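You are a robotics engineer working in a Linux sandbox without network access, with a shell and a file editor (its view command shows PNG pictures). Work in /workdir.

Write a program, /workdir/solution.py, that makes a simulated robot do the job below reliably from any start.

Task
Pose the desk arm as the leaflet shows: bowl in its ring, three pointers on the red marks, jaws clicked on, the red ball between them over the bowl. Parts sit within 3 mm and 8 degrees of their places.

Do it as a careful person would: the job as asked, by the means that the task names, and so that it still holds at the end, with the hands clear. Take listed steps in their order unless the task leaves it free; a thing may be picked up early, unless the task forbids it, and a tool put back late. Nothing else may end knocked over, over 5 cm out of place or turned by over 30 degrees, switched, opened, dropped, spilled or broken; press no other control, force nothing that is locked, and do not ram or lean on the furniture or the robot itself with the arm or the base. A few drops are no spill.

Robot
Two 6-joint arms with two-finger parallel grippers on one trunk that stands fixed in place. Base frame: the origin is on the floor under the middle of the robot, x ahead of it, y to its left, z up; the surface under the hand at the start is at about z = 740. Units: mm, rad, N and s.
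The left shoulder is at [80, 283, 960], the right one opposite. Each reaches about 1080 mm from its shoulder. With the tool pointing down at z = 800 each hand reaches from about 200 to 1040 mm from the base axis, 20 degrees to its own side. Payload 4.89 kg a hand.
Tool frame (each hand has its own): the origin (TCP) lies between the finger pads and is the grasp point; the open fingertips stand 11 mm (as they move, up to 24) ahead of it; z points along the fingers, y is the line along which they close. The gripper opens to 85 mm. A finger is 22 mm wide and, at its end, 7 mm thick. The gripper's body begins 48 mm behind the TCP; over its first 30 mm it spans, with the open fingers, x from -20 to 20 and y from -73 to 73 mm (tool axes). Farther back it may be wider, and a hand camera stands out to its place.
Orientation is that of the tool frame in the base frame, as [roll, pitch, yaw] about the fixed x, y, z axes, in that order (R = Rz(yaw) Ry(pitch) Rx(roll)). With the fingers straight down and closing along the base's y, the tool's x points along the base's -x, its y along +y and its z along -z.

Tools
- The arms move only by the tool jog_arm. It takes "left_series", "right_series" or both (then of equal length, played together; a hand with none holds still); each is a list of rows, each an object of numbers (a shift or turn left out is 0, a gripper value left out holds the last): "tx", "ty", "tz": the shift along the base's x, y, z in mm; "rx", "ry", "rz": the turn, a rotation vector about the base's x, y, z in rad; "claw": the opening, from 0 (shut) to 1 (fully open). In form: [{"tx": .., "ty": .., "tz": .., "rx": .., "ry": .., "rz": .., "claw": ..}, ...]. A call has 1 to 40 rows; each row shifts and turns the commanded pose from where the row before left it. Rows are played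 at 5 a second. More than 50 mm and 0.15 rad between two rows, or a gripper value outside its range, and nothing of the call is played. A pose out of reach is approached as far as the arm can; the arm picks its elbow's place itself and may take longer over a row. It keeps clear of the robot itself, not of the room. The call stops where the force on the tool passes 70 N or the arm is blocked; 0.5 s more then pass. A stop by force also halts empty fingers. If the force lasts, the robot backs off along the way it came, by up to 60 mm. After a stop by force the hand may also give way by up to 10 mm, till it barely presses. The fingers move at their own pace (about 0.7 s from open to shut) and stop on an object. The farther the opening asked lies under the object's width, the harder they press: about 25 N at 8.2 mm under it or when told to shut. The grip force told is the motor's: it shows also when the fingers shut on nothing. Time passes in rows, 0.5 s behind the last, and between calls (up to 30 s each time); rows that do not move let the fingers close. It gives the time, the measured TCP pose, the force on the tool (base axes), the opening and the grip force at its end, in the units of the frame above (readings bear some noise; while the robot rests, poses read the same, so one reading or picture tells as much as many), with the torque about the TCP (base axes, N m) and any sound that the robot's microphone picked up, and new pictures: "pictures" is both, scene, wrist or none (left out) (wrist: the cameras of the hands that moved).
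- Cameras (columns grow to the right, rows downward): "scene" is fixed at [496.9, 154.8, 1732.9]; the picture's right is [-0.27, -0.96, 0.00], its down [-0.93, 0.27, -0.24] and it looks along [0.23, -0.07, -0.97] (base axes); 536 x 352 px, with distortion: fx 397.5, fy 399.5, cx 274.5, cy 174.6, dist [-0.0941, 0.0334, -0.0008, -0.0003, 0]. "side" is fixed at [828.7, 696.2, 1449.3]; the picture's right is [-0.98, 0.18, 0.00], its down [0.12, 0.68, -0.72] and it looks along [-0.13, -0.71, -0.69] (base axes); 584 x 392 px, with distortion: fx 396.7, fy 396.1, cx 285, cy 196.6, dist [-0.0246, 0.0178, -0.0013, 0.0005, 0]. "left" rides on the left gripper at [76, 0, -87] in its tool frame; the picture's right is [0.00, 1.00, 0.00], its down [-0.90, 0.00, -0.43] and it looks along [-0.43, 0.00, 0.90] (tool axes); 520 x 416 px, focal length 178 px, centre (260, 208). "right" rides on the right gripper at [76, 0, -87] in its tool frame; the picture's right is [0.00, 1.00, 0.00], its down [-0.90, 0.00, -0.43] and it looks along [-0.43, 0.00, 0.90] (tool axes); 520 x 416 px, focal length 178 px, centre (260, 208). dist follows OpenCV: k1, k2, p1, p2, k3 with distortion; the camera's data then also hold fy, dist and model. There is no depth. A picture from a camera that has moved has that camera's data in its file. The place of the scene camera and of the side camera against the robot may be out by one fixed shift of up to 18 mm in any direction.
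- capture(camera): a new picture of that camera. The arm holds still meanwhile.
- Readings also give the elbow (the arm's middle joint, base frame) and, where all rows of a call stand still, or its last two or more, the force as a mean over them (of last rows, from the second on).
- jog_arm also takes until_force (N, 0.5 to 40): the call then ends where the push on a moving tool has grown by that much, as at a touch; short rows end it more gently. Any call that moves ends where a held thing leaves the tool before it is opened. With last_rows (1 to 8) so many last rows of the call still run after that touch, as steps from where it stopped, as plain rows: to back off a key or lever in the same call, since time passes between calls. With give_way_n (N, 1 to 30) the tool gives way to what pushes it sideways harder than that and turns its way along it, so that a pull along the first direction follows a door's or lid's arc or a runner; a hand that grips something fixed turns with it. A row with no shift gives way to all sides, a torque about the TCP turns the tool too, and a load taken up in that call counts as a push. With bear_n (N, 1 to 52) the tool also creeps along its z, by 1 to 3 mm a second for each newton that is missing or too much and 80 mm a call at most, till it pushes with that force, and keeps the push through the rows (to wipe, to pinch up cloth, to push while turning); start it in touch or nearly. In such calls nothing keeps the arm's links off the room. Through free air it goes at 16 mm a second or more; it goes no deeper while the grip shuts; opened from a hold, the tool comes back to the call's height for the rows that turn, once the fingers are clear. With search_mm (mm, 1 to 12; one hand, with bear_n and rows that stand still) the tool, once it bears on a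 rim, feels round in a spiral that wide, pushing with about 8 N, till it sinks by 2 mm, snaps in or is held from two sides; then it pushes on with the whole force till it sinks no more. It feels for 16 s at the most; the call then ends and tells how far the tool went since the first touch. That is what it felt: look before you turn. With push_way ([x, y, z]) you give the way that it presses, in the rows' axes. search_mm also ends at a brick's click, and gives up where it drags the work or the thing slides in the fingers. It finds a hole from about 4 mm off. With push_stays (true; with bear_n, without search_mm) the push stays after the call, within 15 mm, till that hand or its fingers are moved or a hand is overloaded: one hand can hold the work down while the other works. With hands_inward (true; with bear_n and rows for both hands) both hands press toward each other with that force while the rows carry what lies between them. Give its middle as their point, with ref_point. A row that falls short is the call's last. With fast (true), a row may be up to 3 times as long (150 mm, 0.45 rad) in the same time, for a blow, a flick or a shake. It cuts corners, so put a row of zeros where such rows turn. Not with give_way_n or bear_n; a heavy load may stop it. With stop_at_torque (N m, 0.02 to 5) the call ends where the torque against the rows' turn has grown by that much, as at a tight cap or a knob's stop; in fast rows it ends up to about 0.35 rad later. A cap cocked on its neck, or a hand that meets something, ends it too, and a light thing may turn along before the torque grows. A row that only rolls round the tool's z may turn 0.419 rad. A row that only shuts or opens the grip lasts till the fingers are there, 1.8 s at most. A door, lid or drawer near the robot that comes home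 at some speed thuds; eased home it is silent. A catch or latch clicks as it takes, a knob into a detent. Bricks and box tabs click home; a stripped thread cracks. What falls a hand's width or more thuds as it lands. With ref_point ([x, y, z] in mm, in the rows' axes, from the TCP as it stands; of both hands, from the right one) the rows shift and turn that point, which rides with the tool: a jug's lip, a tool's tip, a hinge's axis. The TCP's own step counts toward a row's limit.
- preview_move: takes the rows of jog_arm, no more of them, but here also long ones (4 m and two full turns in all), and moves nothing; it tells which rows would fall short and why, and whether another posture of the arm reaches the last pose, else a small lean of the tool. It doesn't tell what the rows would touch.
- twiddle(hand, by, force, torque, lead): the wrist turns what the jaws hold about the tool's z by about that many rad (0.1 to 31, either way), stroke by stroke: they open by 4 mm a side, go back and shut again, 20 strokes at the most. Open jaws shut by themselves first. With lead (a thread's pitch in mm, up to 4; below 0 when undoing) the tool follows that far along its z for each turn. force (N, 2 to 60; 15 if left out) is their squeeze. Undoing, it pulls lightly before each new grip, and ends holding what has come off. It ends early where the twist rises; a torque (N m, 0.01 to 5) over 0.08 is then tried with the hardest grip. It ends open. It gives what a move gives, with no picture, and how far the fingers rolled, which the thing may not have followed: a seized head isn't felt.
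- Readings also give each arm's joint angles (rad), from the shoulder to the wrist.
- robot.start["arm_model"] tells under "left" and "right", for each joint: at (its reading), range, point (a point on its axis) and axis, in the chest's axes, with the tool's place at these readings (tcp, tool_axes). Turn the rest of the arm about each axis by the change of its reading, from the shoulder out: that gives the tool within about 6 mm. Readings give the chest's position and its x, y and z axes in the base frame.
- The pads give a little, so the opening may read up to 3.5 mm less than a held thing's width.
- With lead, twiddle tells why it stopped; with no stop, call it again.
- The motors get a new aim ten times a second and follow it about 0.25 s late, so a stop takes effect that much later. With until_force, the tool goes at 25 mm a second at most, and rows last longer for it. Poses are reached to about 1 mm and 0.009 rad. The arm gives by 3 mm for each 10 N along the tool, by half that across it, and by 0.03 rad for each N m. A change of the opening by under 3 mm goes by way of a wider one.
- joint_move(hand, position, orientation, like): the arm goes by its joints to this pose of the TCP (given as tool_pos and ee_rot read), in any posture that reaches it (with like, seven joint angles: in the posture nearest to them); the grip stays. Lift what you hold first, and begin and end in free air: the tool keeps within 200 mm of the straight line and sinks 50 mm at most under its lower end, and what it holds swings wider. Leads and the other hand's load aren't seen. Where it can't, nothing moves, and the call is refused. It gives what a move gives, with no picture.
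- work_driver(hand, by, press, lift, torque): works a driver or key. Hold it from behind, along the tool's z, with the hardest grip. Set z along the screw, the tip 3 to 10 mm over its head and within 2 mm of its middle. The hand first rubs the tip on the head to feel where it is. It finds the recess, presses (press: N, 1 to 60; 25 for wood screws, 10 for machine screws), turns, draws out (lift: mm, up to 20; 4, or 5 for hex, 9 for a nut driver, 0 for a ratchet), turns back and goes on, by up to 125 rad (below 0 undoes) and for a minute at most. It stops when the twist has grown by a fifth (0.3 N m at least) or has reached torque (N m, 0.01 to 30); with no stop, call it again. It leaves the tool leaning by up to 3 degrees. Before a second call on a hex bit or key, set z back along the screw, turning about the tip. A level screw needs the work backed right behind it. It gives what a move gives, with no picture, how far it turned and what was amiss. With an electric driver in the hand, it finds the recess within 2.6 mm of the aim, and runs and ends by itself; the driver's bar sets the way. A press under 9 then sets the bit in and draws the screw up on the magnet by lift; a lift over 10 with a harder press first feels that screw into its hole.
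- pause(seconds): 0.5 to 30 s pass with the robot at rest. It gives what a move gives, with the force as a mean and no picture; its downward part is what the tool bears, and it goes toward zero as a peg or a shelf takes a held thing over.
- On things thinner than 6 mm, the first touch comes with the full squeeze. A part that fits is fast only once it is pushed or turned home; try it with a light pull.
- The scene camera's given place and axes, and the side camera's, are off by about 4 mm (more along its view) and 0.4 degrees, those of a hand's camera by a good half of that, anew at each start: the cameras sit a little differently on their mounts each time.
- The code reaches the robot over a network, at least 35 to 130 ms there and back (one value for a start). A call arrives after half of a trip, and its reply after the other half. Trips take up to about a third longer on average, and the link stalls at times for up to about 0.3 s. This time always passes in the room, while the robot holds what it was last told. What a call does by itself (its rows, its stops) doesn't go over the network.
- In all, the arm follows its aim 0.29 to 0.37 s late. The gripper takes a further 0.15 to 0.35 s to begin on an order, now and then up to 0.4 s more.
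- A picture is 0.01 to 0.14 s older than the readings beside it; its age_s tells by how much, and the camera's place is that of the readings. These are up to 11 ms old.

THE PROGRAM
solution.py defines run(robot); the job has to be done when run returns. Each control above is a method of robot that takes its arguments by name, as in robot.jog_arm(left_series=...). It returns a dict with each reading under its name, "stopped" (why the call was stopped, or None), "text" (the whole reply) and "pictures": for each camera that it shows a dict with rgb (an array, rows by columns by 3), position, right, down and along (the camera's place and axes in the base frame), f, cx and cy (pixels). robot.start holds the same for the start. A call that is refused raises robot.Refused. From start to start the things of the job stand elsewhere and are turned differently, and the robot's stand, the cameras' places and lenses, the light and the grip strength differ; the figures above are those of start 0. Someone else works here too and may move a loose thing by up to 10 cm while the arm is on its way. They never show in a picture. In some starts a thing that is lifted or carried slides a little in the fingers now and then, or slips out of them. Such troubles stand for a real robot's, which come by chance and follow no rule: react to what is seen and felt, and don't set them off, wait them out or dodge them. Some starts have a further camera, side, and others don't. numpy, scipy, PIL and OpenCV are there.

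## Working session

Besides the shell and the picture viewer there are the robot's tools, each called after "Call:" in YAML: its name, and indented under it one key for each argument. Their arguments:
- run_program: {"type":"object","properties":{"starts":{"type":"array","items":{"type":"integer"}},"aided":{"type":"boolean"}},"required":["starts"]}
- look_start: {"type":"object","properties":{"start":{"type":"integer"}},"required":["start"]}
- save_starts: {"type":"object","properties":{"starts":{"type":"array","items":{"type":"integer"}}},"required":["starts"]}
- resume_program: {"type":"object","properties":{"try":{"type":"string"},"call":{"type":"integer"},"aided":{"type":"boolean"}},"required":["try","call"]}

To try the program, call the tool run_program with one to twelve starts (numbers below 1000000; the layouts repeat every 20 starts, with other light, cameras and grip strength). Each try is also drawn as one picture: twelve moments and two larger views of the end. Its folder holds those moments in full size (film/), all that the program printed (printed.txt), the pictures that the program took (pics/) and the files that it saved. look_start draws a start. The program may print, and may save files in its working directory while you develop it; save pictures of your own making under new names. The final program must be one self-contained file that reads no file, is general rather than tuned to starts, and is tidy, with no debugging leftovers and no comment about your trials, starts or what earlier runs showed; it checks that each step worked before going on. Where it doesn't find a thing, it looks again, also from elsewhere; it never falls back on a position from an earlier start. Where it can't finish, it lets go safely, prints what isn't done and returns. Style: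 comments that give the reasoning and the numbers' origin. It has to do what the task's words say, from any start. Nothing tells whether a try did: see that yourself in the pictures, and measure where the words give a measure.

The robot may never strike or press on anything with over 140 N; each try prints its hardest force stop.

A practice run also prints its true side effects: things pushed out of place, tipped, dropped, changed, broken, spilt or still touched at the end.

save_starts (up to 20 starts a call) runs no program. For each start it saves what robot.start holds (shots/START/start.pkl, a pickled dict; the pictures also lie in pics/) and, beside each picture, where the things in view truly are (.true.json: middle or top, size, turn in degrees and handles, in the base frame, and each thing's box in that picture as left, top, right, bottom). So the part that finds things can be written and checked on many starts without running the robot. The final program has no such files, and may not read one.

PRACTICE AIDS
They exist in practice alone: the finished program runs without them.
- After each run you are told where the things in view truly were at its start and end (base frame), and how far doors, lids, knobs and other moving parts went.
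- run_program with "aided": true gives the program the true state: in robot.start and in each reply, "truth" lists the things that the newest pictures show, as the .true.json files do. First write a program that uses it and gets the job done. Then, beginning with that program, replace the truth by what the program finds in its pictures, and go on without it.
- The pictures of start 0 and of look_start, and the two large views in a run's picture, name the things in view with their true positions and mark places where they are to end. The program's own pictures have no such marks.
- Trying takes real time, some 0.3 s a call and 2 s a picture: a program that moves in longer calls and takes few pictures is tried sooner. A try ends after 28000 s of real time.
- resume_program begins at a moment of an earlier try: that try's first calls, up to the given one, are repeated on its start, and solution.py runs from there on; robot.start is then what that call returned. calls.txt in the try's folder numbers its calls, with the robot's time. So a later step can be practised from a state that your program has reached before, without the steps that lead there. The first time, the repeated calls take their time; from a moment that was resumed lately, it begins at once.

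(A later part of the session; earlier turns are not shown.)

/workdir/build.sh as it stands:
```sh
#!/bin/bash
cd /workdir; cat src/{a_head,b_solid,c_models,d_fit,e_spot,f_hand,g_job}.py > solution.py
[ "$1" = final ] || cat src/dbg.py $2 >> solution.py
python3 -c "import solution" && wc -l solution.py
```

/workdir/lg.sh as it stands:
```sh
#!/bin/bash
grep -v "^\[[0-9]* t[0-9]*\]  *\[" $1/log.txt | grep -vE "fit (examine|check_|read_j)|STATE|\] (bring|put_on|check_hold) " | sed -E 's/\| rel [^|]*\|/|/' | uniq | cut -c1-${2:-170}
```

View /workdir/runs/069_start2001/film.png

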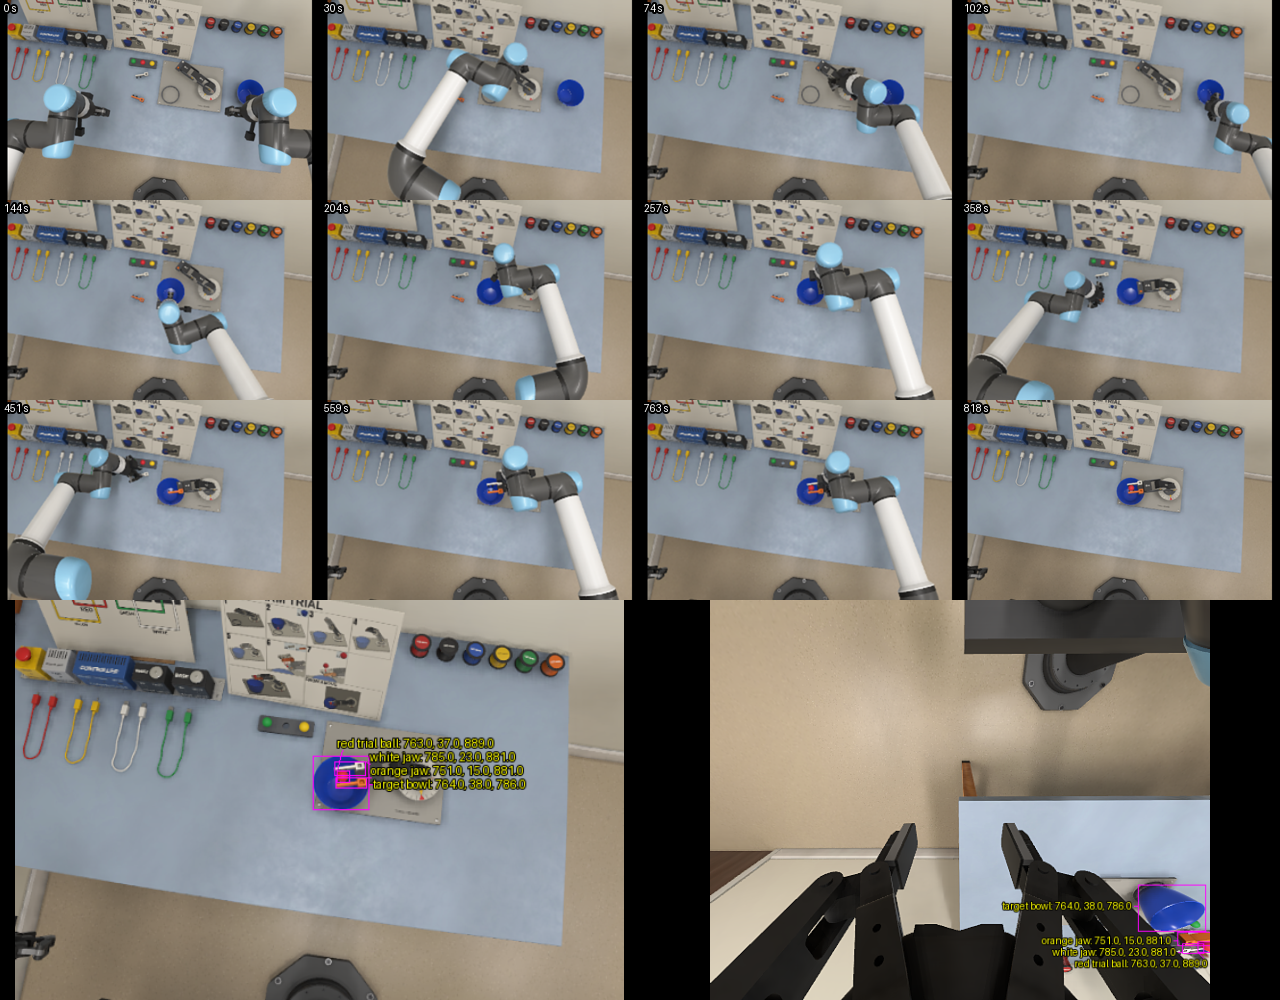

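Call:
run_program:
  starts: [2010,2011,2012,2013,2014,2015,2016,2017,2018,2019]

```text
start 2010: the program ran to its end; ended at 650 s after 390 calls; force stops 0; side effects: none; picture: runs/070_start2010/film.png
truly, at the start (base frame, mm): target bowl middle [745.0, -301.0, 778.0], turned 122.0 degrees; red trial ball middle [815.0, 255.0, 758.0], turned 90.0 degrees; orange jaw middle [611.0, 232.0, 748.0], turned 106.0 degrees; white jaw middle [723.0, 261.0, 748.0], turned 112.0 degrees; arm turntable middle [714.0, -105.0, 794.0], turned to -30.0 degrees (shut -60.0, open 75.0); green bus lead middle [703.0, 550.0, 743.0]; upper arm link middle [751.0, -41.0, 810.0], turned to -0.0 degrees (shut -5.0, open 100.0); green bus plug middle [804.0, 524.0, 747.0], turned -90.0 degrees; green trial ball middle [815.0, 305.0, 758.0], turned 90.0 degrees; green bus plug middle [804.0, 576.0, 747.0], turned -90.0 degrees; yellow trial ball middle [815.0, 205.0, 758.0], turned 90.0 degrees; forearm link middle [792.0, 29.0, 809.0], turned to 0.0 degrees (shut -20.0, open 90.0); white bus plug middle [804.0, 654.0, 747.0], turned -90.0 degrees; white bus lead middle [703.0, 680.0, 743.0]; white bus plug middle [804.0, 706.0, 747.0], turned -90.0 degrees; leaflet middle [1005.0, 215.0, 873.0], turned -91.0 degrees
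truly, at the end (base frame, mm): target bowl middle [663.0, 87.0, 786.0], turned 124.0 degrees; red trial ball middle [664.0, 88.0, 888.0], turned 105.0 degrees; orange jaw middle [652.0, 65.0, 881.0], turned 135.0 degrees; white jaw middle [686.0, 73.0, 881.0], turned 134.0 degrees
truly, parts that move: arm turntable turns from -60 (shut) to 75 (open) degrees: -30 at the start, -30.1 to 15.3 on the way, 14.9 at the end; upper arm link turns from -5 (shut) to 100 (open) degrees: -0 at the start, -0 to 45.4 on the way, 44.7 at the end; forearm link turns from -20 (shut) to 90 (open) degrees: 0 at the start, -1.3 to 45.3 on the way, 45 at the end
Trouble: the bowl is no longer where it was seen

start 2011: the program ran to its end; ended at 999 s after 625 calls; force stops 0; side effects: none; picture: runs/070_start2011/film.png
truly, at the start (base frame, mm): target bowl middle [820.0, -425.0, 778.0], turned -81.0 degrees; red trial ball middle [915.0, 155.0, 758.0], turned 90.0 degrees; orange jaw middle [652.0, 40.0, 748.0], turned 115.0 degrees; white jaw middle [765.0, 137.0, 748.0], turned 110.0 degrees; arm turntable middle [814.0, -204.0, 794.0], turned to -30.0 degrees (shut -60.0, open 75.0); upper arm link middle [851.0, -141.0, 810.0], turned to -0.0 degrees (shut -5.0, open 100.0)
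truly, at the end (base frame, mm): target bowl middle [764.0, -13.0, 786.0], turned -82.0 degrees; red trial ball middle [764.0, -13.0, 888.0], turned 106.0 degrees; orange jaw middle [752.0, -35.0, 881.0], turned 134.0 degrees; white jaw middle [786.0, -27.0, 881.0], turned 135.0 degrees
truly, parts that move: arm turntable turns from -60 (shut) to 75 (open) degrees: -30 at the start, -30.4 to 15.5 on the way, 14.9 at the end; upper arm link turns from -5 (shut) to 100 (open) degrees: -0 at the start, -0 to 45.4 on the way, 45 at the end; forearm link turns from -20 (shut) to 90 (open) degrees: 0 at the start, -1.9 to 46 on the way, 45.7 at the end
Trouble: the left hand ended 43 mm from its aim: stopped in row 1 (left hand): the held thing left the tool; the commanded pose is now the measured one
Trouble: the left hand ended 139 mm from its aim: stopped in row 3 (left hand): the held thing left the tool; the commanded pose is now the measured one
Trouble: the left hand ended 184 mm from its aim: stopped in row 1 (left hand): the held thing left the tool; the commanded pose is now the measured one

start 2012: the program ran to its end; ended at 691 s after 428 calls; force stops 0; side effects: none; picture: runs/070_start2012/film.png
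truly, at the start (base frame, mm): target bowl middle [695.0, -457.0, 778.0], turned 85.0 degrees; red trial ball middle [865.0, 155.0, 758.0], turned 90.0 degrees; orange jaw middle [587.0, 41.0, 748.0], turned 107.0 degrees; white jaw middle [794.0, 131.0, 748.0], turned 124.0 degrees; arm turntable middle [764.0, -204.0, 794.0], turned to -30.0 degrees (shut -60.0, open 75.0); upper arm link middle [801.0, -141.0, 810.0], turned to -0.0 degrees (shut -5.0, open 100.0); green bus lead middle [753.0, 451.0, 743.0]; green trial ball middle [865.0, 205.0, 758.0], turned 90.0 degrees
truly, at the end (base frame, mm): target bowl middle [714.0, -12.0, 786.0], turned 87.0 degrees; red trial ball middle [714.0, -13.0, 888.0], turned 106.0 degrees; orange jaw middle [702.0, -35.0, 881.0], turned 135.0 degrees; white jaw middle [735.0, -27.0, 881.0], turned 135.0 degrees
truly, parts that move: arm turntable turns from -60 (shut) to 75 (open) degrees: -30 at the start, -30.2 to 15.6 on the way, 14.9 at the end; upper arm link turns from -5 (shut) to 100 (open) degrees: -0 at the start, -0.1 to 45.9 on the way, 45 at the end; forearm link turns from -20 (shut) to 90 (open) degrees: 0 at the start, -1.9 to 45.9 on the way, 45.5 at the end

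start 2013: the program ran to its end; ended at 684 s after 410 calls; force stops 0; side effects: none; picture: runs/070_start2013/film.png
truly, at the start (base frame, mm): target bowl middle [644.0, -292.0, 778.0], turned -140.0 degrees; red trial ball middle [815.0, 255.0, 758.0], turned 90.0 degrees; orange jaw middle [541.0, 183.0, 748.0], turned 113.0 degrees; white jaw middle [678.0, 226.0, 748.0], turned 151.0 degrees; green trial ball middle [815.0, 305.0, 758.0], turned 90.0 degrees; green bus lead middle [703.0, 550.0, 743.0]; arm turntable middle [714.0, -105.0, 794.0], turned to -30.0 degrees (shut -60.0, open 75.0); green bus plug middle [804.0, 524.0, 747.0], turned -90.0 degrees; yellow trial ball middle [815.0, 205.0, 758.0], turned 90.0 degrees; upper arm link middle [751.0, -41.0, 810.0], turned to -0.0 degrees (shut -5.0, open 100.0); green bus plug middle [804.0, 576.0, 747.0], turned -90.0 degrees; white bus lead middle [703.0, 680.0, 743.0]; forearm link middle [792.0, 29.0, 809.0], turned to 0.0 degrees (shut -20.0, open 90.0); white bus plug middle [804.0, 654.0, 747.0], turned -90.0 degrees; leaflet middle [987.0, 202.0, 873.0], turned -97.0 degrees
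truly, at the end (base frame, mm): target bowl middle [665.0, 89.0, 786.0], turned -141.0 degrees; red trial ball middle [663.0, 87.0, 889.0], turned 105.0 degrees; orange jaw middle [651.0, 65.0, 881.0], turned 136.0 degrees; white jaw middle [685.0, 73.0, 881.0], turned 135.0 degrees
truly, parts that move: arm turntable turns from -60 (shut) to 75 (open) degrees: -30 at the start, -30.4 to 15.4 on the way, 15 at the end; upper arm link turns from -5 (shut) to 100 (open) degrees: -0 at the start, -0 to 44.9 on the way, 44.8 at the end; forearm link turns from -20 (shut) to 90 (open) degrees: 0 at the start, -1.8 to 45.1 on the way, 45 at the end

start 2014: the program ran to its end; ended at 639 s after 382 calls; force stops 0; side effects: none; picture: runs/070_start2014/film.png
truly, at the start (base frame, mm): target bowl middle [733.0, -291.0, 778.0], turned -9.0 degrees; red trial ball middle [715.0, 205.0, 758.0], turned 90.0 degrees; orange jaw middle [447.0, 129.0, 748.0], turned 104.0 degrees; white jaw middle [584.0, 174.0, 748.0], turned 120.0 degrees; arm turntable middle [614.0, -155.0, 794.0], turned to -30.0 degrees (shut -60.0, open 75.0); green trial ball middle [715.0, 255.0, 758.0], turned 90.0 degrees; upper arm link middle [651.0, -91.0, 810.0], turned to -0.0 degrees (shut -5.0, open 100.0); green bus plug middle [704.0, 474.0, 747.0], turned -90.0 degrees; green bus lead middle [603.0, 500.0, 743.0]; green bus plug middle [704.0, 526.0, 747.0], turned -90.0 degrees; yellow trial ball middle [715.0, 155.0, 758.0], turned 90.0 degrees; forearm link middle [692.0, -21.0, 809.0], turned to 0.0 degrees (shut -20.0, open 90.0); leaflet middle [905.0, 154.0, 873.0], turned -83.0 degrees; white bus plug middle [704.0, 604.0, 747.0], turned -90.0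 degrees; white bus lead middle [603.0, 630.0, 743.0]; white bus plug middle [704.0, 656.0, 747.0], turned -90.0 degrees
truly, at the end (base frame, mm): target bowl middle [564.0, 38.0, 786.0], turned -12.0 degrees; red trial ball middle [563.0, 37.0, 888.0], turned 105.0 degrees; orange jaw middle [551.0, 15.0, 880.0], turned 135.0 degrees; white jaw middle [584.0, 23.0, 880.0], turned 135.0 degrees; green bus lead middle [603.0, 500.0, 743.0]; white bus lead middle [603.0, 630.0, 743.0]
truly, parts that move: arm turntable turns from -60 (shut) to 75 (open) degrees: -30 at the start, -30.3 to 15.6 on the way, 15.2 at the end; upper arm link turns from -5 (shut) to 100 (open) degrees: -0 at the start, -0 to 45.2 on the way, 44.6 at the end; forearm link turns from -20 (shut) to 90 (open) degrees: 0 at the start, -1.7 to 45.2 on the way, 45.1 at the end

start 2015: the program ran to its end; ended at 1904 s after 1120 calls; force stops 0; side effects: none; picture: runs/070_start2015/film.png
truly, at the start (base frame, mm): target bowl middle [743.0, -293.0, 778.0], turned -30.0 degrees; red trial ball middle [865.0, 305.0, 758.0], turned 90.0 degrees; orange jaw middle [671.0, 283.0, 748.0], turned 120.0 degrees; white jaw middle [768.0, 295.0, 748.0], turned 135.0 degrees; arm turntable middle [764.0, -55.0, 794.0], turned to -30.0 degrees (shut -60.0, open 75.0); upper arm link middle [801.0, 9.0, 810.0], turned to -0.0 degrees (shut -5.0, open 100.0); forearm link middle [842.0, 79.0, 809.0], turned to 0.0 degrees (shut -20.0, open 90.0)
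truly, at the end (base frame, mm): target bowl middle [715.0, 137.0, 786.0], turned -37.0 degrees; red trial ball middle [714.0, 137.0, 889.0], turned 104.0 degrees; orange jaw middle [702.0, 115.0, 881.0], turned 135.0 degrees; white jaw middle [736.0, 123.0, 881.0], turned 134.0 degrees
truly, parts that move: arm turntable turns from -60 (shut) to 75 (open) degrees: -30 at the start, -30.3 to 15.6 on the way, 14.8 at the end; upper arm link turns from -5 (shut) to 100 (open) degrees: -0 at the start, -0.1 to 45.3 on the way, 44.7 at the end; forearm link turns from -20 (shut) to 90 (open) degrees: 0 at the start, -1.3 to 49.9 on the way, 44.7 at the end
Trouble: the desk arm was not made out
Trouble: the left hand ended 4 mm from its aim: stopped in row 22 (left hand): the held thing left the tool; the commanded pose is now the measured one
Trouble: the orange jaw did not click on
Trouble: the left hand ended 1 mm from its aim: stopped in row 6 (left hand): the held thing left the tool; the commanded pose is now the measured one
Trouble: the left hand ended 1 mm from its aim: stopped in row 4 (left hand): the held thing left the tool; the commanded pose is now the measured one

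start 2016: the program ran to its end; ended at 630 s after 377 calls; force stops 0; side effects: none; picture: runs/070_start2016/film.png
truly, at the start (base frame, mm): target bowl middle [590.0, -205.0, 778.0], turned 80.0 degrees; red trial ball middle [815.0, 305.0, 758.0], turned 90.0 degrees; orange jaw middle [536.0, 218.0, 748.0], turned 90.0 degrees; white jaw middle [730.0, 271.0, 748.0], turned 132.0 degrees; arm turntable middle [714.0, -55.0, 794.0], turned to -30.0 degrees (shut -60.0, open 75.0); upper arm link middle [751.0, 9.0, 810.0], turned to -0.0 degrees (shut -5.0, open 100.0); green trial ball middle [815.0, 355.0, 758.0], turned 90.0 degrees; green bus lead middle [703.0, 600.0, 743.0]; yellow trial ball middle [815.0, 255.0, 758.0], turned 90.0 degrees; green bus plug middle [804.0, 574.0, 747.0], turned -90.0 degrees; forearm link middle [792.0, 79.0, 809.0], turned to 0.0 degrees (shut -20.0, open 90.0); green bus plug middle [804.0, 626.0, 747.0], turned -90.0 degrees; white bus lead middle [703.0, 730.0, 743.0]; white bus plug middle [804.0, 704.0, 747.0], turned -90.0 degrees
truly, at the end (base frame, mm): target bowl middle [663.0, 137.0, 786.0], turned 81.0 degrees; red trial ball middle [663.0, 137.0, 888.0], turned 108.0 degrees; orange jaw middle [651.0, 115.0, 881.0], turned 135.0 degrees; white jaw middle [685.0, 123.0, 881.0], turned 135.0 degrees
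truly, parts that move: arm turntable turns from -60 (shut) to 75 (open) degrees: -30 at the start, -30.1 to 15.1 on the way, 15.1 at the end; upper arm link turns from -5 (shut) to 100 (open) degrees: -0 at the start, -0 to 45.2 on the way, 44.6 at the end; forearm link turns from -20 (shut) to 90 (open) degrees: 0 at the start, -1.4 to 45.3 on the way, 45 at the end
Trouble: the white jaw is no longer where it was seen

start 2017: the program ran to its end; ended at 949 s after 617 calls; force stops 0; side effects: none; picture: runs/070_start2017/film.png
truly, at the start (base frame, mm): target bowl middle [833.0, -326.0, 778.0], turned -110.0 degrees; red trial ball middle [915.0, 205.0, 758.0], turned 90.0 degrees; orange jaw middle [773.0, 174.0, 748.0], turned 100.0 degrees; white jaw middle [831.0, 186.0, 748.0], turned 109.0 degrees; green bus lead middle [803.0, 500.0, 743.0]; green bus plug middle [904.0, 474.0, 747.0], turned -90.0 degrees; green trial ball middle [915.0, 255.0, 758.0], turned 90.0 degrees; green bus plug middle [904.0, 526.0, 747.0], turned -90.0 degrees; white bus lead middle [803.0, 630.0, 743.0]; arm turntable middle [814.0, -155.0, 794.0], turned to -30.0 degrees (shut -60.0, open 75.0); yellow trial ball middle [915.0, 155.0, 758.0], turned 90.0 degrees; white bus plug middle [904.0, 604.0, 747.0], turned -90.0 degrees; upper arm link middle [851.0, -91.0, 810.0], turned to -0.0 degrees (shut -5.0, open 100.0)
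truly, at the end (base frame, mm): target bowl middle [765.0, 39.0, 786.0], turned -111.0 degrees; red trial ball middle [763.0, 37.0, 889.0], turned 100.0 degrees; orange jaw middle [751.0, 14.0, 881.0], turned 135.0 degrees; white jaw middle [784.0, 23.0, 881.0], turned 135.0 degrees
truly, parts that move: arm turntable turns from -60 (shut) to 75 (open) degrees: -30 at the start, -30.4 to 16 on the way, 15.3 at the end; upper arm link turns from -5 (shut) to 100 (open) degrees: -0 at the start, -0.1 to 45.5 on the way, 44.8 at the end; forearm link turns from -20 (shut) to 90 (open) degrees: 0 at the start, -1.7 to 46.2 on the way, 45.1 at the end
Trouble: the hold on the forearm has twisted

start 2018: the program ran to its end; ended at 731 s after 427 calls; force stops 0; side effects: none; picture: runs/070_start2018/film.png
truly, at the start (base frame, mm): target bowl middle [635.0, -312.0, 778.0], turned 85.0 degrees; red trial ball middle [815.0, 205.0, 758.0], turned 90.0 degrees; orange jaw middle [645.0, 185.0, 748.0], turned 142.0 degrees; white jaw middle [736.0, 177.0, 748.0], turned 131.0 degrees; arm turntable middle [714.0, -155.0, 794.0], turned to -30.0 degrees (shut -60.0, open 75.0); upper arm link middle [751.0, -91.0, 810.0], turned to -0.0 degrees (shut -5.0, open 100.0); green trial ball middle [815.0, 255.0, 758.0], turned 90.0 degrees; forearm link middle [792.0, -21.0, 809.0], turned to 0.0 degrees (shut -20.0, open 90.0); green bus lead middle [703.0, 500.0, 743.0]; yellow trial ball middle [815.0, 155.0, 758.0], turned 90.0 degrees; green bus plug middle [804.0, 474.0, 747.0], turned -90.0 degrees; green bus plug middle [804.0, 526.0, 747.0], turned -90.0 degrees; white bus lead middle [703.0, 630.0, 743.0]; leaflet middle [989.0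, 158.0, 873.0], turned -82.0 degrees; white bus plug middle [804.0, 604.0, 747.0], turned -90.0 degrees
truly, at the end (base frame, mm): target bowl middle [663.0, 37.0, 786.0], turned 88.0 degrees; red trial ball middle [664.0, 37.0, 888.0], turned 105.0 degrees; orange jaw middle [652.0, 15.0, 881.0], turned 135.0 degrees; white jaw middle [686.0, 23.0, 881.0], turned 134.0 degrees
truly, parts that move: arm turntable turns from -60 (shut) to 75 (open) degrees: -30 at the start, -30.3 to 15.6 on the way, 14.8 at the end; upper arm link turns from -5 (shut) to 100 (open) degrees: -0 at the start, -0.1 to 45.6 on the way, 44.9 at the end; forearm link turns from -20 (shut) to 90 (open) degrees: 0 at the start, -2.3 to 45.4 on the way, 45.3 at the end

start 2019: the program ran to its end; ended at 658 s after 413 calls; force stops 0; side effects: none; picture: runs/070_start2019/film.png
truly, at the start (base frame, mm): target bowl middle [817.0, -335.0, 778.0], turned 128.0 degrees; red trial ball middle [915.0, 255.0, 758.0], turned 90.0 degrees; orange jaw middle [753.0, 250.0, 748.0], turned 128.0 degrees; white jaw middle [847.0, 221.0, 748.0], turned 130.0 degrees; arm turntable middle [814.0, -105.0, 794.0], turned to -30.0 degrees (shut -60.0, open 75.0); upper arm link middle [851.0, -41.0, 810.0], turned to -0.0 degrees (shut -5.0, open 100.0); forearm link middle [892.0, 29.0, 809.0], turned to 0.0 degrees (shut -20.0, open 90.0)
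truly, at the end (base frame, mm): target bowl middle [764.0, 88.0, 786.0], turned 128.0 degrees; red trial ball middle [764.0, 87.0, 890.0], turned 105.0 degrees; orange jaw middle [751.0, 64.0, 882.0], turned 135.0 degrees; white jaw middle [785.0, 73.0, 882.0], turned 135.0 degrees
truly, parts that move: arm turntable turns from -60 (shut) to 75 (open) degrees: -30 at the start, -30.2 to 15.5 on the way, 15.1 at the end; upper arm link turns from -5 (shut) to 100 (open) degrees: -0 at the start, -0 to 45.7 on the way, 45.1 at the end; forearm link turns from -20 (shut) to 90 (open) degrees: 0 at the start, -1.5 to 45 on the way, 45 at the end
```

View /workdir/runs/070_start2015/film.png

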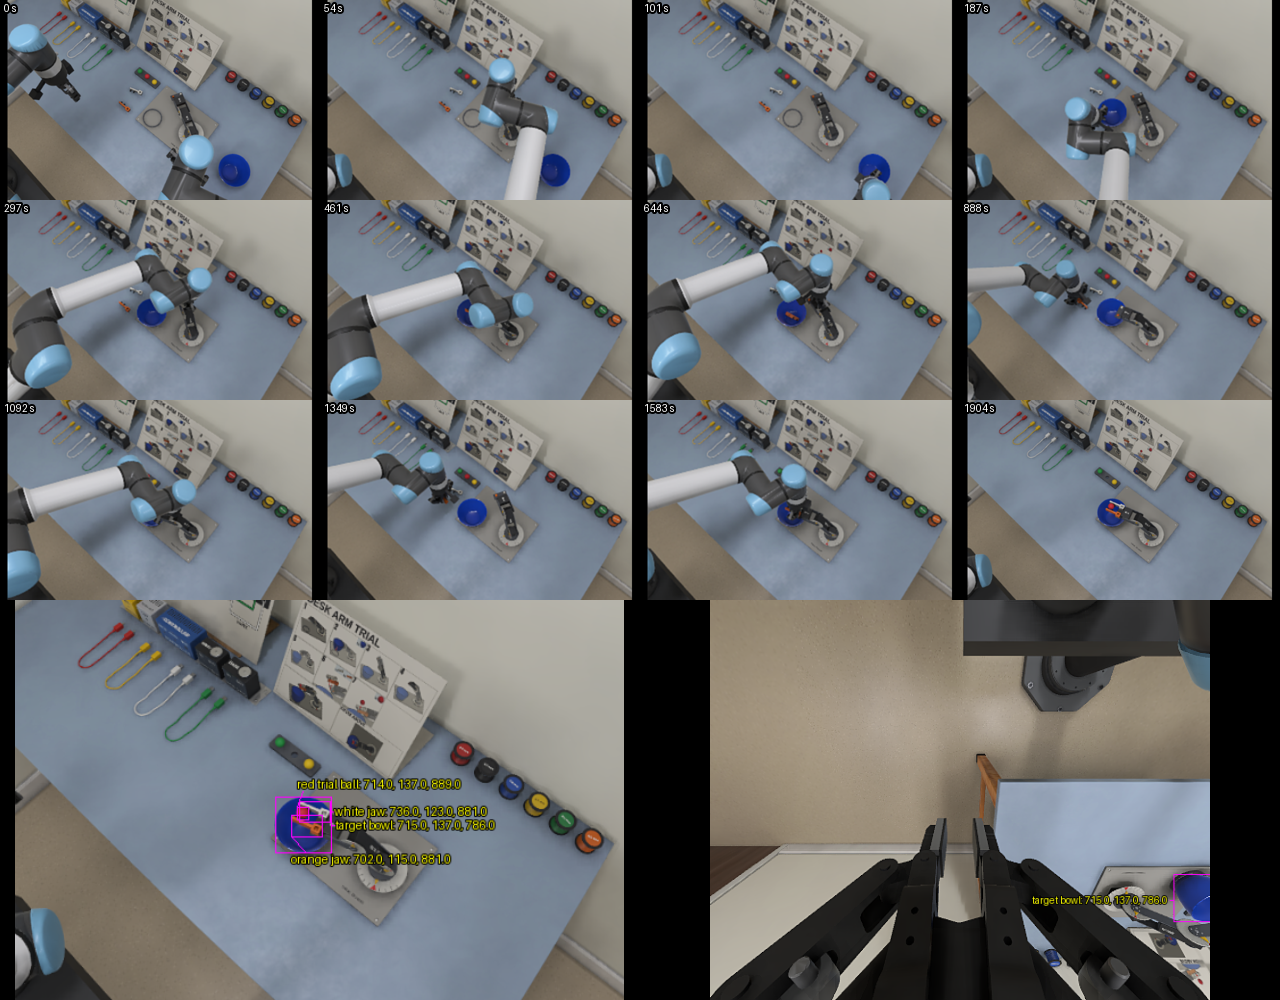

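```bash
cd /workdir && head -5 runs/070_start2015/calls.txt; grep -nE "thud|snap|left the tool|stopped" runs/070_start2015/calls.txt | cut -c1-200 | head -40; echo; grep -nE "thud|snap|left the tool|stopped" runs/070_start2011/calls.txt | cut -c1-200 | head; cat src/dbg.py
```

```text
1 0.2 s preview_move
2 4.4 s jog_arm
3 6.4 s jog_arm
4 6.6 s preview_move
5 10.2 s jog_arm



# ================= development only
import pickle, sys, time, traceback
np.set_printoptions(precision=2, suppress=True, linewidth=200)
_S = dict(n=0, truth={}, t0=time.time(), calls=0, job=None, f=None)
def _p(P): return f"{P[:3,3]} rpy {Rotation.from_matrix(P[:3,:3]).as_euler('xyz',True).round(1)}"
def _log(*a):
    if _S['f'] is None: _S['f'] = open('log.txt', 'w')
    _S['f'].write(f"[{_S['calls']} t{_S['job'].link.readings.get('time',0):.0f}] " + ' '.join(map(str, a)) + '\n'); _S['f'].flush()
_print = print
def print(*a):
    _log(*a); _print(f"[{_S['calls']}]", ' '.join(map(str, a))[:(1500 if 'Traceback' in str(a) or _S.get('long') else 110)])
_call = Link.call
def _c(self, control, **k):
    r = _call(self, control, **k); _S['calls'] += 1
    for t in r.get('truth') or []: _S['truth'][t['name']] = t
    h = [l for l in r['text'].splitlines() if 'heard' in l or (control == 'jog_arm' and 'out of reach' in l)]
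    if r['stopped'] or h: _log('   ', control, r['stopped'], h)
    return r
Link.call = _c
def _look(self):
    pic = self.link.call("capture", camera=self.side)["pictures"][self.side]
    v = View(pic, self.pose, self.opening, self.mount); v.n = _S['n']; _S['n'] += 1
    pickle.dump(dict({k: pic[k] for k in ('rgb','position','right','down','along','f','cx','cy')}, p=self.pose[:3,3], R=self.pose[:3,:3], opening=self.opening, side=self.side, mount=self.mount.copy(),
        board=self.board, joints=_S['job'].joints.copy(), truth=dict(_S['truth']), state=_state(_S['job'])), open(f'v{v.n:03d}.pkl', 'wb'))
    return v
Hand.look = _look
_TH = 'bowl', 'orange', 'white', 'ball'
def _state(j):
    nm = lambda t: next((k for k in _TH if getattr(j, k) is t), None)
    return dict(hands={h.side: (h.board, h.mount.copy()) for h in (j.left, j.right)}, hand=j.hand.side, joints=j.joints.copy(), poses={k: getattr(j, k).pose for k in _TH},
        riders=[nm(t) for t in j.riders], held=nm(j.held), in_hand=j.in_hand, trail=list(j.trail), mb=j.measured_by and j.measured_by.side, swung=j.swung_aside)
def _restore(j, s):
    for h in (j.left, j.right): h.board = s['hands'][h.side][0]; h.mount[:] = s['hands'][h.side][1]
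    j.hand = getattr(j, s['hand']); j.joints = s['joints']; j.riders = {getattr(j, k) for k in s['riders']}; j.held = s['held'] and getattr(j, s['held'])
    for k in _TH: getattr(j, k).pose = s['poses'][k]
    j.in_hand, j.trail, j.measured_by, j.swung_aside = s['in_hand'], s['trail'], s['mb'] and getattr(j, s['mb']), s['swung']
def _save(j, why):
    pickle.dump(_state(j), open(f"s{_S['calls']}.pkl", 'wb')); _log('STATE', why)
_fit = fit
def _tj(): return [_S['truth'].get(x, {}).get('now') for x in ('arm turntable', 'upper arm link', 'forearm link')]
def fit(views, scene, guess, *a, **k):
    n, q = _fit(views, scene, guess, *a, **k); f = sys._getframe(1)
    while f.f_code.co_name in ('<genexpr>', 'best_fit', 'g', 'fit_thing', 'refine', 'fit_links', '<listcomp>'): f = f.f_back
    who = f.f_code.co_name
    _log('  fit', who, [v.n for v in views], n, f'{q:.2f}', _tj() if _S['truth'] and who in ('read_joints', 'calibrate') else '')
    return n, q
def _wrap(cls, name, show=None, save=False):
    f = getattr(cls, name)
    def g(self, *a, **k):
        if save: _save(self, name + ' ' + ' '.join(x.name for x in a if isinstance(x, Thing)))
        r = f(self, *a, **k)
        _log(name, *[x.name for x in a if isinstance(x, Thing)], r if isinstance(r, (bool, np.bool_, float)) else '', show(self, *a) if show else '')
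        return r
    setattr(cls, name, g)
def _tr(t):
    o = next((v for k, v in _S['truth'].items() if k.replace('trial ', '').replace('target ', '') == t.name), None)
    return '' if o is None else f" | true {o.get('centre')} {o.get('yaw')} {o.get('tilt')}"
def _rel(j, t): return ('' if t.pose is None else _p(t.pose) + ' | rel ' + _p(inverse(j.place(t)) @ t.pose)) + _tr(t)
_wrap(Bench, 'calibrate', lambda j, *a: j.hand.side + ' ' + ('' if j.board is None else _p(j.board)))
_wrap(Bench, 'examine', lambda j, t, *a: _rel(j, t))
_wrap(Handling, 'pick', lambda j, *a: f"{_p(j.in_hand)} op {j.hand.opening}" if j.held else 'NONE')
_wrap(Handling, 'check_hold', lambda j: f"{_p(j.in_hand)} op {j.hand.opening}", True)
_wrap(Handling, 'lower', lambda j, p, *a: f"{j.hand.pose[:3,3]-j.holding_at(p)[:3,3]} F {j.hand.reading('force')}")
_wrap(Handling, 'bring', None, True)
_wrap(Handling, 'set_aside')
_wrap(Job, 'lead', lambda j, *a: f"{j.hand.side} {j.joints} F {j.hand.reading('force')} M {j.hand.reading('moment')}")
for _n in ('arm_posed', 'seated', 'bowl_placed'): _wrap(Job, _n, None, True)
for _n in ('put_on', 'pose_arm', 'move_bowl'): _wrap(Job, _n, None, True)
_slide = Hand.slide
def _sl(self, way, **k):
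    r = _slide(self, way, **k); f = sys._getframe(1)
    if f.f_code.co_name == 'lower' and f.f_locals['guided'] > 0:
        F = forearm(_S['job'].board, _S['job'].joints)[:3, :3].T
        _log('      ', F @ (self.pose[:3, 3] - f.f_locals['aim'][:3, 3]), F @ self.reading('force'))
    return r
Hand.slide = _sl
_init = Bench.__init__
def _i(self, robot): _S['job'] = self; _init(self, robot)
Bench.__init__ = _i
_main = run
def run(robot):
    try: _main(robot)
    except Exception: print(traceback.format_exc())
    print('real', round(time.time() - _S['t0']), 'cpu', round(time.process_time()), 'pics', _S['n'])

def _resume(path, step, hook=None, last=9):
    steps0 = Job.steps
    def steps(job):
        job.link.call('pause', seconds=0.5); _restore(job, pickle.load(open('/workdir/runs/' + path, 'rb')))
        if hook:
            try: hook(job)
            except Trouble as t:
                print('Trouble (hook):', t); job.let_go()
        return steps0(job)[step:last]
    Job.steps = steps
def _drop(job, *poses, at=0.6):
    """Carry through the poses and open the fingers part way, as a slip would."""
    hand = job.hand; rows = hand.rows([job.holding_at(p) for p in poses], 25); k = int(at * len(rows)); w = hand.opening
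    rows[k]['claw'] = (w + 8) / 85
    hand.play(rows[:k + 4]); hand.grip(0)
    raise Trouble('dropped at ' + _p(inverse(job.board) @ hand.pose))
def _dropper(at):
    def hook(job):
        job.carry = lambda *poses: (job.__dict__.pop('carry'), _drop(job, *poses, at=at))
        job.bring(shift(z=22) @ job.place(job.held), [[STATION]])
    return hook
def _tipper(xy, yaw):
    def hook(job):
        P = turn(Z, yaw) @ job.bowl.rests[1]; c = apply(P, (0, 0, 38)); p = apply(job.board, (*xy, 0)); b, job.bowl.pose = job.bowl.pose, None
        P = shift(p[0] - c[0], p[1] - c[1], 740 + job.floor(p) + 6) @ P; job.bowl.pose = b
        rim = job.bowl_holds(P)[0].grip
        hold = job.pick(job.bowl, [Hold(rim @ turn(Y, s / 2) @ shift(z=-abs(s) / 15), 4.5, P @ turn(Z, s)) for s in (0, 30, -30, 60, -60, 90, -90)])
        if not hold: raise Trouble('no hold to tip')
        job.carry(shift(z=110) @ job.bowl.pose, shift(z=130) @ hold.goal, hold.goal); job.release(24); _print('TIPPED')
        job.bowl.pose = job.place(job.bowl)
    return hook
def _brush(dx, dy):
    def hook(job):
        aside = job.set_aside
        job.set_aside = lambda t, m=CLEAR: (m is BRUSHING or job.floor(t.pose[:3, 3]) < 10) and aside(t, m)
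        _drop(job, job.place(job.held) @ shift(dx, dy, 22), at=0.99)
    return hook
```

```bash
cd /workdir && ./build.sh
```

```text
1519 solution.py
```

Call:
run_program:
  starts: [2015,2013,2017]
  aided: true

```text
start 2015: the program ran to its end; ended at 658 s after 376 calls; force stops 0; side effects: none; picture: runs/071_start2015/film.png
truly, at the start (base frame, mm): target bowl middle [743.0, -293.0, 778.0], turned -30.0 degrees; red trial ball middle [865.0, 305.0, 758.0], turned 90.0 degrees; orange jaw middle [671.0, 283.0, 748.0], turned 120.0 degrees; white jaw middle [768.0, 295.0, 748.0], turned 135.0 degrees; arm turntable middle [764.0, -55.0, 794.0], turned to -30.0 degrees (shut -60.0, open 75.0); upper arm link middle [801.0, 9.0, 810.0], turned to -0.0 degrees (shut -5.0, open 100.0); forearm link middle [842.0, 79.0, 809.0], turned to 0.0 degrees (shut -20.0, open 90.0)
truly, at the end (base frame, mm): target bowl middle [713.0, 137.0, 786.0], turned -30.0 degrees; red trial ball middle [714.0, 137.0, 890.0], turned 104.0 degrees; orange jaw middle [702.0, 115.0, 882.0], turned 134.0 degrees; white jaw middle [736.0, 123.0, 882.0], turned 135.0 degrees
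truly, parts that move: arm turntable turns from -60 (shut) to 75 (open) degrees: -30 at the start, -30.4 to 15.8 on the way, 14.8 at the end; upper arm link turns from -5 (shut) to 100 (open) degrees: -0 at the start, -0 to 44.9 on the way, 44.9 at the end; forearm link turns from -20 (shut) to 90 (open) degrees: 0 at the start, -1.2 to 44.7 on the way, 44.7 at the end
[376] real 431 cpu 56 pics 78

start 2013: the program ran to its end; ended at 791 s after 486 calls; force stops 0; side effects: none; picture: runs/071_start2013/film.png
truly, at the start (base frame, mm): target bowl middle [644.0, -292.0, 778.0], turned -140.0 degrees; red trial ball middle [815.0, 255.0, 758.0], turned 90.0 degrees; orange jaw middle [541.0, 183.0, 748.0], turned 113.0 degrees; white jaw middle [678.0, 226.0, 748.0], turned 151.0 degrees; green trial ball middle [815.0, 305.0, 758.0], turned 90.0 degrees; green bus lead middle [703.0, 550.0, 743.0]; arm turntable middle [714.0, -105.0, 794.0], turned to -30.0 degrees (shut -60.0, open 75.0); green bus plug middle [804.0, 524.0, 747.0], turned -90.0 degrees; yellow trial ball middle [815.0, 205.0, 758.0], turned 90.0 degrees; upper arm link middle [751.0, -41.0, 810.0], turned to -0.0 degrees (shut -5.0, open 100.0); green bus plug middle [804.0, 576.0, 747.0], turned -90.0 degrees; white bus lead middle [703.0, 680.0, 743.0]; forearm link middle [792.0, 29.0, 809.0], turned to 0.0 degrees (shut -20.0, open 90.0); white bus plug middle [804.0, 654.0, 747.0], turned -90.0 degrees; leaflet middle [987.0, 202.0, 873.0], turned -97.0 degrees
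truly, at the end (base frame, mm): target bowl middle [664.0, 88.0, 786.0], turned -141.0 degrees; red trial ball middle [663.0, 87.0, 890.0], turned 105.0 degrees; orange jaw middle [651.0, 65.0, 882.0], turned 135.0 degrees; white jaw middle [685.0, 73.0, 882.0], turned 135.0 degrees
truly, parts that move: arm turntable turns from -60 (shut) to 75 (open) degrees: -30 at the start, -30.4 to 15.6 on the way, 15.2 at the end; upper arm link turns from -5 (shut) to 100 (open) degrees: -0 at the start, -0 to 46.8 on the way, 44.8 at the end; forearm link turns from -20 (shut) to 90 (open) degrees: 0 at the start, -1.7 to 49.7 on the way, 44.5 at the end
[52] Trouble: the bowl is no longer where it was seen
[486] real 546 cpu 88 pics 103

start 2017: the program ran to its end; ended at 1254 s after 783 calls; force stops 0; side effects: none; picture: runs/071_start2017/film.png
truly, at the start (base frame, mm): target bowl middle [833.0, -326.0, 778.0], turned -110.0 degrees; red trial ball middle [915.0, 205.0, 758.0], turned 90.0 degrees; orange jaw middle [773.0, 174.0, 748.0], turned 100.0 degrees; white jaw middle [831.0, 186.0, 748.0], turned 109.0 degrees; green bus lead middle [803.0, 500.0, 743.0]; green bus plug middle [904.0, 474.0, 747.0], turned -90.0 degrees; green trial ball middle [915.0, 255.0, 758.0], turned 90.0 degrees; green bus plug middle [904.0, 526.0, 747.0], turned -90.0 degrees; white bus lead middle [803.0, 630.0, 743.0]; arm turntable middle [814.0, -155.0, 794.0], turned to -30.0 degrees (shut -60.0, open 75.0); yellow trial ball middle [915.0, 155.0, 758.0], turned 90.0 degrees; white bus plug middle [904.0, 604.0, 747.0], turned -90.0 degrees; upper arm link middle [851.0, -91.0, 810.0], turned to -0.0 degrees (shut -5.0, open 100.0)
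truly, at the end (base frame, mm): target bowl middle [763.0, 37.0, 786.0], turned -113.0 degrees; red trial ball middle [763.0, 37.0, 888.0], turned 101.0 degrees; orange jaw middle [751.0, 15.0, 881.0], turned 135.0 degrees; white jaw middle [785.0, 23.0, 881.0], turned 135.0 degrees
truly, parts that move: arm turntable turns from -60 (shut) to 75 (open) degrees: -30 at the start, -30.2 to 15.6 on the way, 15.1 at the end; upper arm link turns from -5 (shut) to 100 (open) degrees: -0 at the start, -0.1 to 45.8 on the way, 44.8 at the end; forearm link turns from -20 (shut) to 90 (open) degrees: 0 at the start, -1 to 47.7 on the way, 45.3 at the end
[145] Trouble: the hold on the forearm has twisted
[349] Trouble: the left hand ended 158 mm from its aim: stopped in row 1 (left hand): the force on the tool changed 
[783] real 957 cpu 198 pics 150
```

```bash
cd /workdir && ls runs/070_start2015/pics | head -8; ls runs/070_start2015/pics | wc -l; awk '$4=="capture"{printf "%s@%s ", $1, $2}' runs/070_start2015/calls.txt; echo; cat runs/070_start2015/pics/$(ls runs/070_start2015/pics | grep json | tail -1) | head -c 600; echo; ./lg.sh runs/071_start2017 150 | sed -n '/put_on/,$p' | head -5; ./lg.sh runs/071_start2017 190 | awk -F'[][ ]' '$2>=330 && $2<=420' | head -50
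```

```text
000_left.json
000_left.png
000_right.json
000_right.png
000_scene.json
000_scene.png
000_side.json
000_side.png
396
6@10.3 9@16.5 12@20.5 15@25.6 18@33.7 21@38.2 28@54.2 31@57.8 34@63.0 37@71.0 40@75.6 43@81.5 46@86.6 49@91.8 53@101.1 55@104.5 63@137.0 66@139.6 87@173.0 90@178.3 94@187.3 96@190.6 103@199.5 106@202.1 127@234.9 130@240.5 135@252.2 138@258.1 151@281.8 154@285.5 157@289.2 160@293.0 163@296.7 166@300.5 169@304.1 172@307.8 175@311.0 178@313.3 183@321.8 186@327.7 189@332.8 192@342.7 195@345.9 199@353.3 201@356.9 213@380.8 230@409.1 231@409.7 244@428.8 245@429.2 259@449.8 260@450.4 278@477.6 284@502.8 287@508.6 290@514.4 293@519.6 296@534.6 299@540.0 317@568.0 320@570.3 323@572.5 326@574.7 329@576.9 332@579.2 335@581.4 338@583.6 343@592.7 346@598.5 349@604.5 352@609.2 370@640.1 373@643.9 376@647.3 381@655.8 384@661.6 387@669.6 390@673.4 393@677.7 396@683.1 400@693.2 402@696.6 432@752.4 435@755.7 453@784.8 456@788.5 459@791.8 464@799.8 467@805.6 470@812.3 473@815.5 477@821.8 479@825.0 507@868.1 510@871.2 514@880.2 516@883.5 530@908.0 533@910.9 537@917.6 539@921.0 551@946.0 576@982.5 577@982.9 607@1029.7 608@1030.2 629@1060.6 630@1061.1 651@1092.0 652@1092.5 673@1122.9 674@1123.4 696@1155.9 702@1168.5 705@1174.3 708@1180.2 711@1183.2 714@1199.3 717@1204.8 732@1229.1 735@1231.3 740@1239.3 743@1245.2 746@1251.0 749@1255.6 760@1275.6 763@1279.5 766@1282.9 771@1291.0 774@1296.8 777@1304.1 780@1307.9 783@1312.3 786@1317.8 790@1326.7 792@1330.2 806@1361.9 809@1365.1 812@1378.2 815@1383.5 819@1389.9 821@1393.2 834@1415.1 837@1418.1 840@1422.7 843@1428.1 847@1435.0 849@1438.5 878@1484.8 881@1488.0 898@1516.6 901@1520.2 904@1523.5 909@1531.4 912@1537.2 915@1543.5 918@1546.6 922@1554.3 924@1557.5 934@1582.8 956@1616.6 959@1622.4 962@1628.2 965@1631.2 968@1635.3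 971@1645.6 974@1649.4 978@1659.0 980@1662.5 992@1686.8 1015@1722.1 1018@1727.9 1021@1733.9 1024@1736.9 1027@1740.7 1030@1746.0 1048@1776.6 1051@1778.7 1056@1789.4 1059@1795.3 1062@1801.0 1065@1805.5 1068@1811.3 1072@1818.7 1074@1821.9 1084@1842.5 1097@1861.4 1100@1867.3 1103@1873.6 1106@1879.1 1109@1884.8 1112@1888.7 1115@1892.8 1118@1898.2 
{"position": [683.0, 166.5, 1009.0], "right": [0.9647, 0.2633, 0.0018], "down": [0.2358, -0.8673, 0.4383], "along": [0.117, -0.4224, -0.8988], "f": 178.5, "cx": 260.0, "cy": 208.0, "age_s": 0.042}
[344 t571] lower  [0.39 0.95 5.21] F [-0.8  6.1  4. ]
[349 t583]     jog_arm stopped in row 1 (left hand): the force on the tool changed by as much as was asked; the commanded pose now lies on the row's line, as far along as the tool got []
[349 t583] Trouble: the left hand ended 158 mm from its aim: stopped in row 1 (left hand): the force on the tool changed by as much as was asked; the commanded pose now lies on the row's lin
[387 t682] examine white jaw True [825.76 163.03 740.13] rpy [-0.3 -0.2 78.3] | true [829.0, 186.0, 748.0] 108.0 0
[387 t682] seated white jaw False 
[408 t718] lead  right [10.46 42.44 48.06] F [-1.4 -0.5  1.1] M [-0.06  0.26 -0.06]
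```

```bash
cd /workdir && grep -v "^\[[0-9]* t[0-9]*\]  *\[" runs/071_start2017/log.txt | awk '{n=substr($1,2)+0} n>=295 && n<=440' | grep -v "fit examine" | cut -c1-200 | uniq | head -70
```

```text
[295 t489]   fit read_joints [51, 52] [14.63 44.26 45.45] 0.85 [14.8, 44.2, 44.9]
[301 t496] examine orange jaw True [755.54  -7.8  871.55] rpy [  0.    0.7 104.4] | rel [-0.3   0.21 -0.19] rpy [ 0.  -0.5 -0.2] | true [752.0, 16.0, 879.0] 135.0 1
[301 t496] seated orange jaw True 
[301 t496] STATE seated white jaw
[310 t514] examine white jaw True [827.51 163.01 740.18] rpy [-0.4 -0.3 78.9] | rel [ 149.66  -74.36 -128.46] rpy [  0.1  -1.4 -25.7] | true [831.0, 186.0, 748.0] 109.0 0
[310 t514] seated white jaw False 
[310 t514] STATE put_on white jaw
[314 t523]   fit check_still_there [58] [-0.41 -0.    0.23  0.02  0.02 -0.07] 0.98 
[316 t526]   fit check_still_there [59] [-0.25  0.04  0.36  0.07  0.07 -0.05] 0.97 
[322 t534] pick white jaw  [ 2.01  0.48 33.4 ] rpy [179.8  28.   -0. ] op 18.0
[322 t534] STATE bring 
[327 t548] bring  
[327 t548] STATE check_hold 
[328 t548]   fit check_hold [60] [ 0.9  -0.77 -1.49  0.2   0.35  0.2 ] 0.96 
[328 t548] check_hold  [ 3.02 -0.34 31.9 ] rpy [180.   28.3   0.3] op 18.0
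[344 t571] lower  [0.39 0.95 5.21] F [-0.8  6.1  4. ]
[346 t574]   fit read_joints [61] [14.54 44.52 44.09] 0.32 [14.4, 43.3, 47.0]
[346 t574]   fit read_joints [61] [14.75 44.26 45.45] 0.40 [14.4, 43.3, 47.0]
[346 t574]   fit read_joints [61] [ 6.65 44.26 45.45] 0.30 [14.4, 43.3, 47.0]
[346 t574]   fit read_joints [61] [22.65 44.26 45.45] 0.36 [14.4, 43.3, 47.0]
[346 t574]   fit read_joints [61] [-1.37 44.26 45.45] 0.21 [14.4, 43.3, 47.0]
[346 t574]   fit read_joints [61] [30.33 44.26 45.45] 0.33 [14.4, 43.3, 47.0]
[346 t574]   fit read_joints [61] [-9.44 44.26 45.45] 0.22 [14.4, 43.3, 47.0]
[346 t574]   fit read_joints [61] [38.1  44.26 45.45] 0.34 [14.4, 43.3, 47.0]
[346 t574]   fit read_joints [61] [-17.    44.26  45.45] 0.28 [14.4, 43.3, 47.0]
[346 t574]   fit read_joints [61] [46.23 44.26 45.45] 0.29 [14.4, 43.3, 47.0]
[346 t574]   fit read_joints [61] [-28.55  44.26  45.45] 0.37 [14.4, 43.3, 47.0]
[346 t574]   fit read_joints [61] [54.62 44.26 45.45] 0.22 [14.4, 43.3, 47.0]
[346 t574]   fit read_joints [61] [-34.48  44.26  45.45] 0.34 [14.4, 43.3, 47.0]
[346 t574]   fit read_joints [61] [62.49 44.26 45.45] 0.25 [14.4, 43.3, 47.0]
[346 t574]   fit read_joints [61] [14.1  43.31 45.45] 0.55 [14.4, 43.3, 47.0]
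[346 t574]   fit read_joints [61] [18.16 34.24 45.45] 0.42 [14.4, 43.3, 47.0]
[346 t574]   fit read_joints [61] [17.95 47.69 45.45] 0.41 [14.4, 43.3, 47.0]
[346 t574]   fit read_joints [61] [19.63 30.25 45.45] 0.45 [14.4, 43.3, 47.0]
[346 t574]   fit read_joints [61] [18.95 57.06 45.45] 0.42 [14.4, 43.3, 47.0]
[346 t574]   fit read_joints [61] [16.64 23.18 45.45] 0.64 [14.4, 43.3, 47.0]
[346 t574]   fit read_joints [61] [18.61 67.74 45.45] 0.39 [14.4, 43.3, 47.0]
[346 t574]   fit read_joints [61] [18.15  9.73 45.45] 0.79 [14.4, 43.3, 47.0]
[346 t574]   fit read_joints [61] [14.89 76.07 45.45] 0.33 [14.4, 43.3, 47.0]
[346 t574]   fit read_joints [61] [18.84  4.38 45.45] 0.58 [14.4, 43.3, 47.0]
[346 t574]   fit read_joints [61] [14.88 84.23 45.45] 0.35 [14.4, 43.3, 47.0]
[346 t574]   fit read_joints [61] [15.09 -6.62 45.45] 0.57 [14.4, 43.3, 47.0]
[346 t574]   fit read_joints [61] [15.02 91.25 45.45] 0.57 [14.4, 43.3, 47.0]
[346 t574]   fit read_joints [61] [18.98  9.78 43.07] 0.24 [14.4, 43.3, 47.0]
[346 t574]   fit read_joints [61] [18.44  9.73 39.85] 0.23 [14.4, 43.3, 47.0]
[346 t574]   fit read_joints [61] [18.16  9.74 47.65] 0.22 [14.4, 43.3, 47.0]
[346 t574]   fit read_joints [61] [17.46  9.8  24.83] 0.16 [14.4, 43.3, 47.0]
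[346 t574]   fit read_joints [61] [18.13  9.73 60.84] 0.55 [14.4, 43.3, 47.0]
[346 t574]   fit read_joints [61] [17.33  9.83 14.89] 0.15 [14.4, 43.3, 47.0]
[346 t574]   fit read_joints [61] [18.2   9.73 69.32] 0.76 [14.4, 43.3, 47.0]
[346 t574]   fit read_joints [61] [17.25  9.79 14.67] 0.15 [14.4, 43.3, 47.0]
[346 t574]   fit read_joints [61] [18.2   9.72 77.64] 0.80 [14.4, 43.3, 47.0]
[346 t574]   fit read_joints [61] [17.22  9.85 -0.9 ] 0.17 [14.4, 43.3, 47.0]
[346 t574]   fit read_joints [61] [18.31  9.71 85.83] 0.77 [14.4, 43.3, 47.0]
[346 t574]   fit read_joints [61] [19.07  9.7  -4.19] 0.25 [14.4, 43.3, 47.0]
[346 t574]   fit read_joints [61] [18.15  9.76 93.45] 0.78 [14.4, 43.3, 47.0]
[346 t574] STATE check_hold 
[347 t574]   fit check_hold [62] [-0.11 -0.1   0.23  0.12  0.51  0.04] 0.92 
[347 t574] check_hold  [ 3.05 -0.47 32.1 ] rpy [-179.9   28.8    0.4] op 18.0
[349 t583]     jog_arm stopped in row 1 (left hand): the force on the tool changed by as much as was asked; the commanded pose now lies on the row's line, as far along as the tool got []
[349 t583] Trouble: the left hand ended 158 mm from its aim: stopped in row 1 (left hand): the force on the tool changed by as much as was asked; the commanded pose now lies on the row's line, as far 
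[352 t607] STATE seated white jaw
[361 t618]   fit read_joints [63, 64] [10.8   6.48 76.58] 0.36 [11.4, 42.6, 47.4]
[361 t618]   fit read_joints [63, 64] [11.63  9.72 77.64] 0.64 [11.4, 42.6, 47.4]
[361 t618]   fit read_joints [63, 64] [11.15  9.72 77.64] 0.63 [11.4, 42.6, 47.4]
[361 t618]   fit read_joints [63, 64] [13.76  9.72 77.64] 0.64 [11.4, 42.6, 47.4]
[361 t618]   fit read_joints [63, 64] [10.99  9.72 77.64] 0.64 [11.4, 42.6, 47.4]
[361 t618]   fit read_joints [63, 64] [15.1   9.72 77.64] 0.59 [11.4, 42.6, 47.4]
[361 t618]   fit read_joints [63, 64] [10.88  9.72 77.64] 0.63 [11.4, 42.6, 47.4]
[361 t618]   fit read_joints [63, 64] [41.5   9.72 77.64] 0.34 [11.4, 42.6, 47.4]
```

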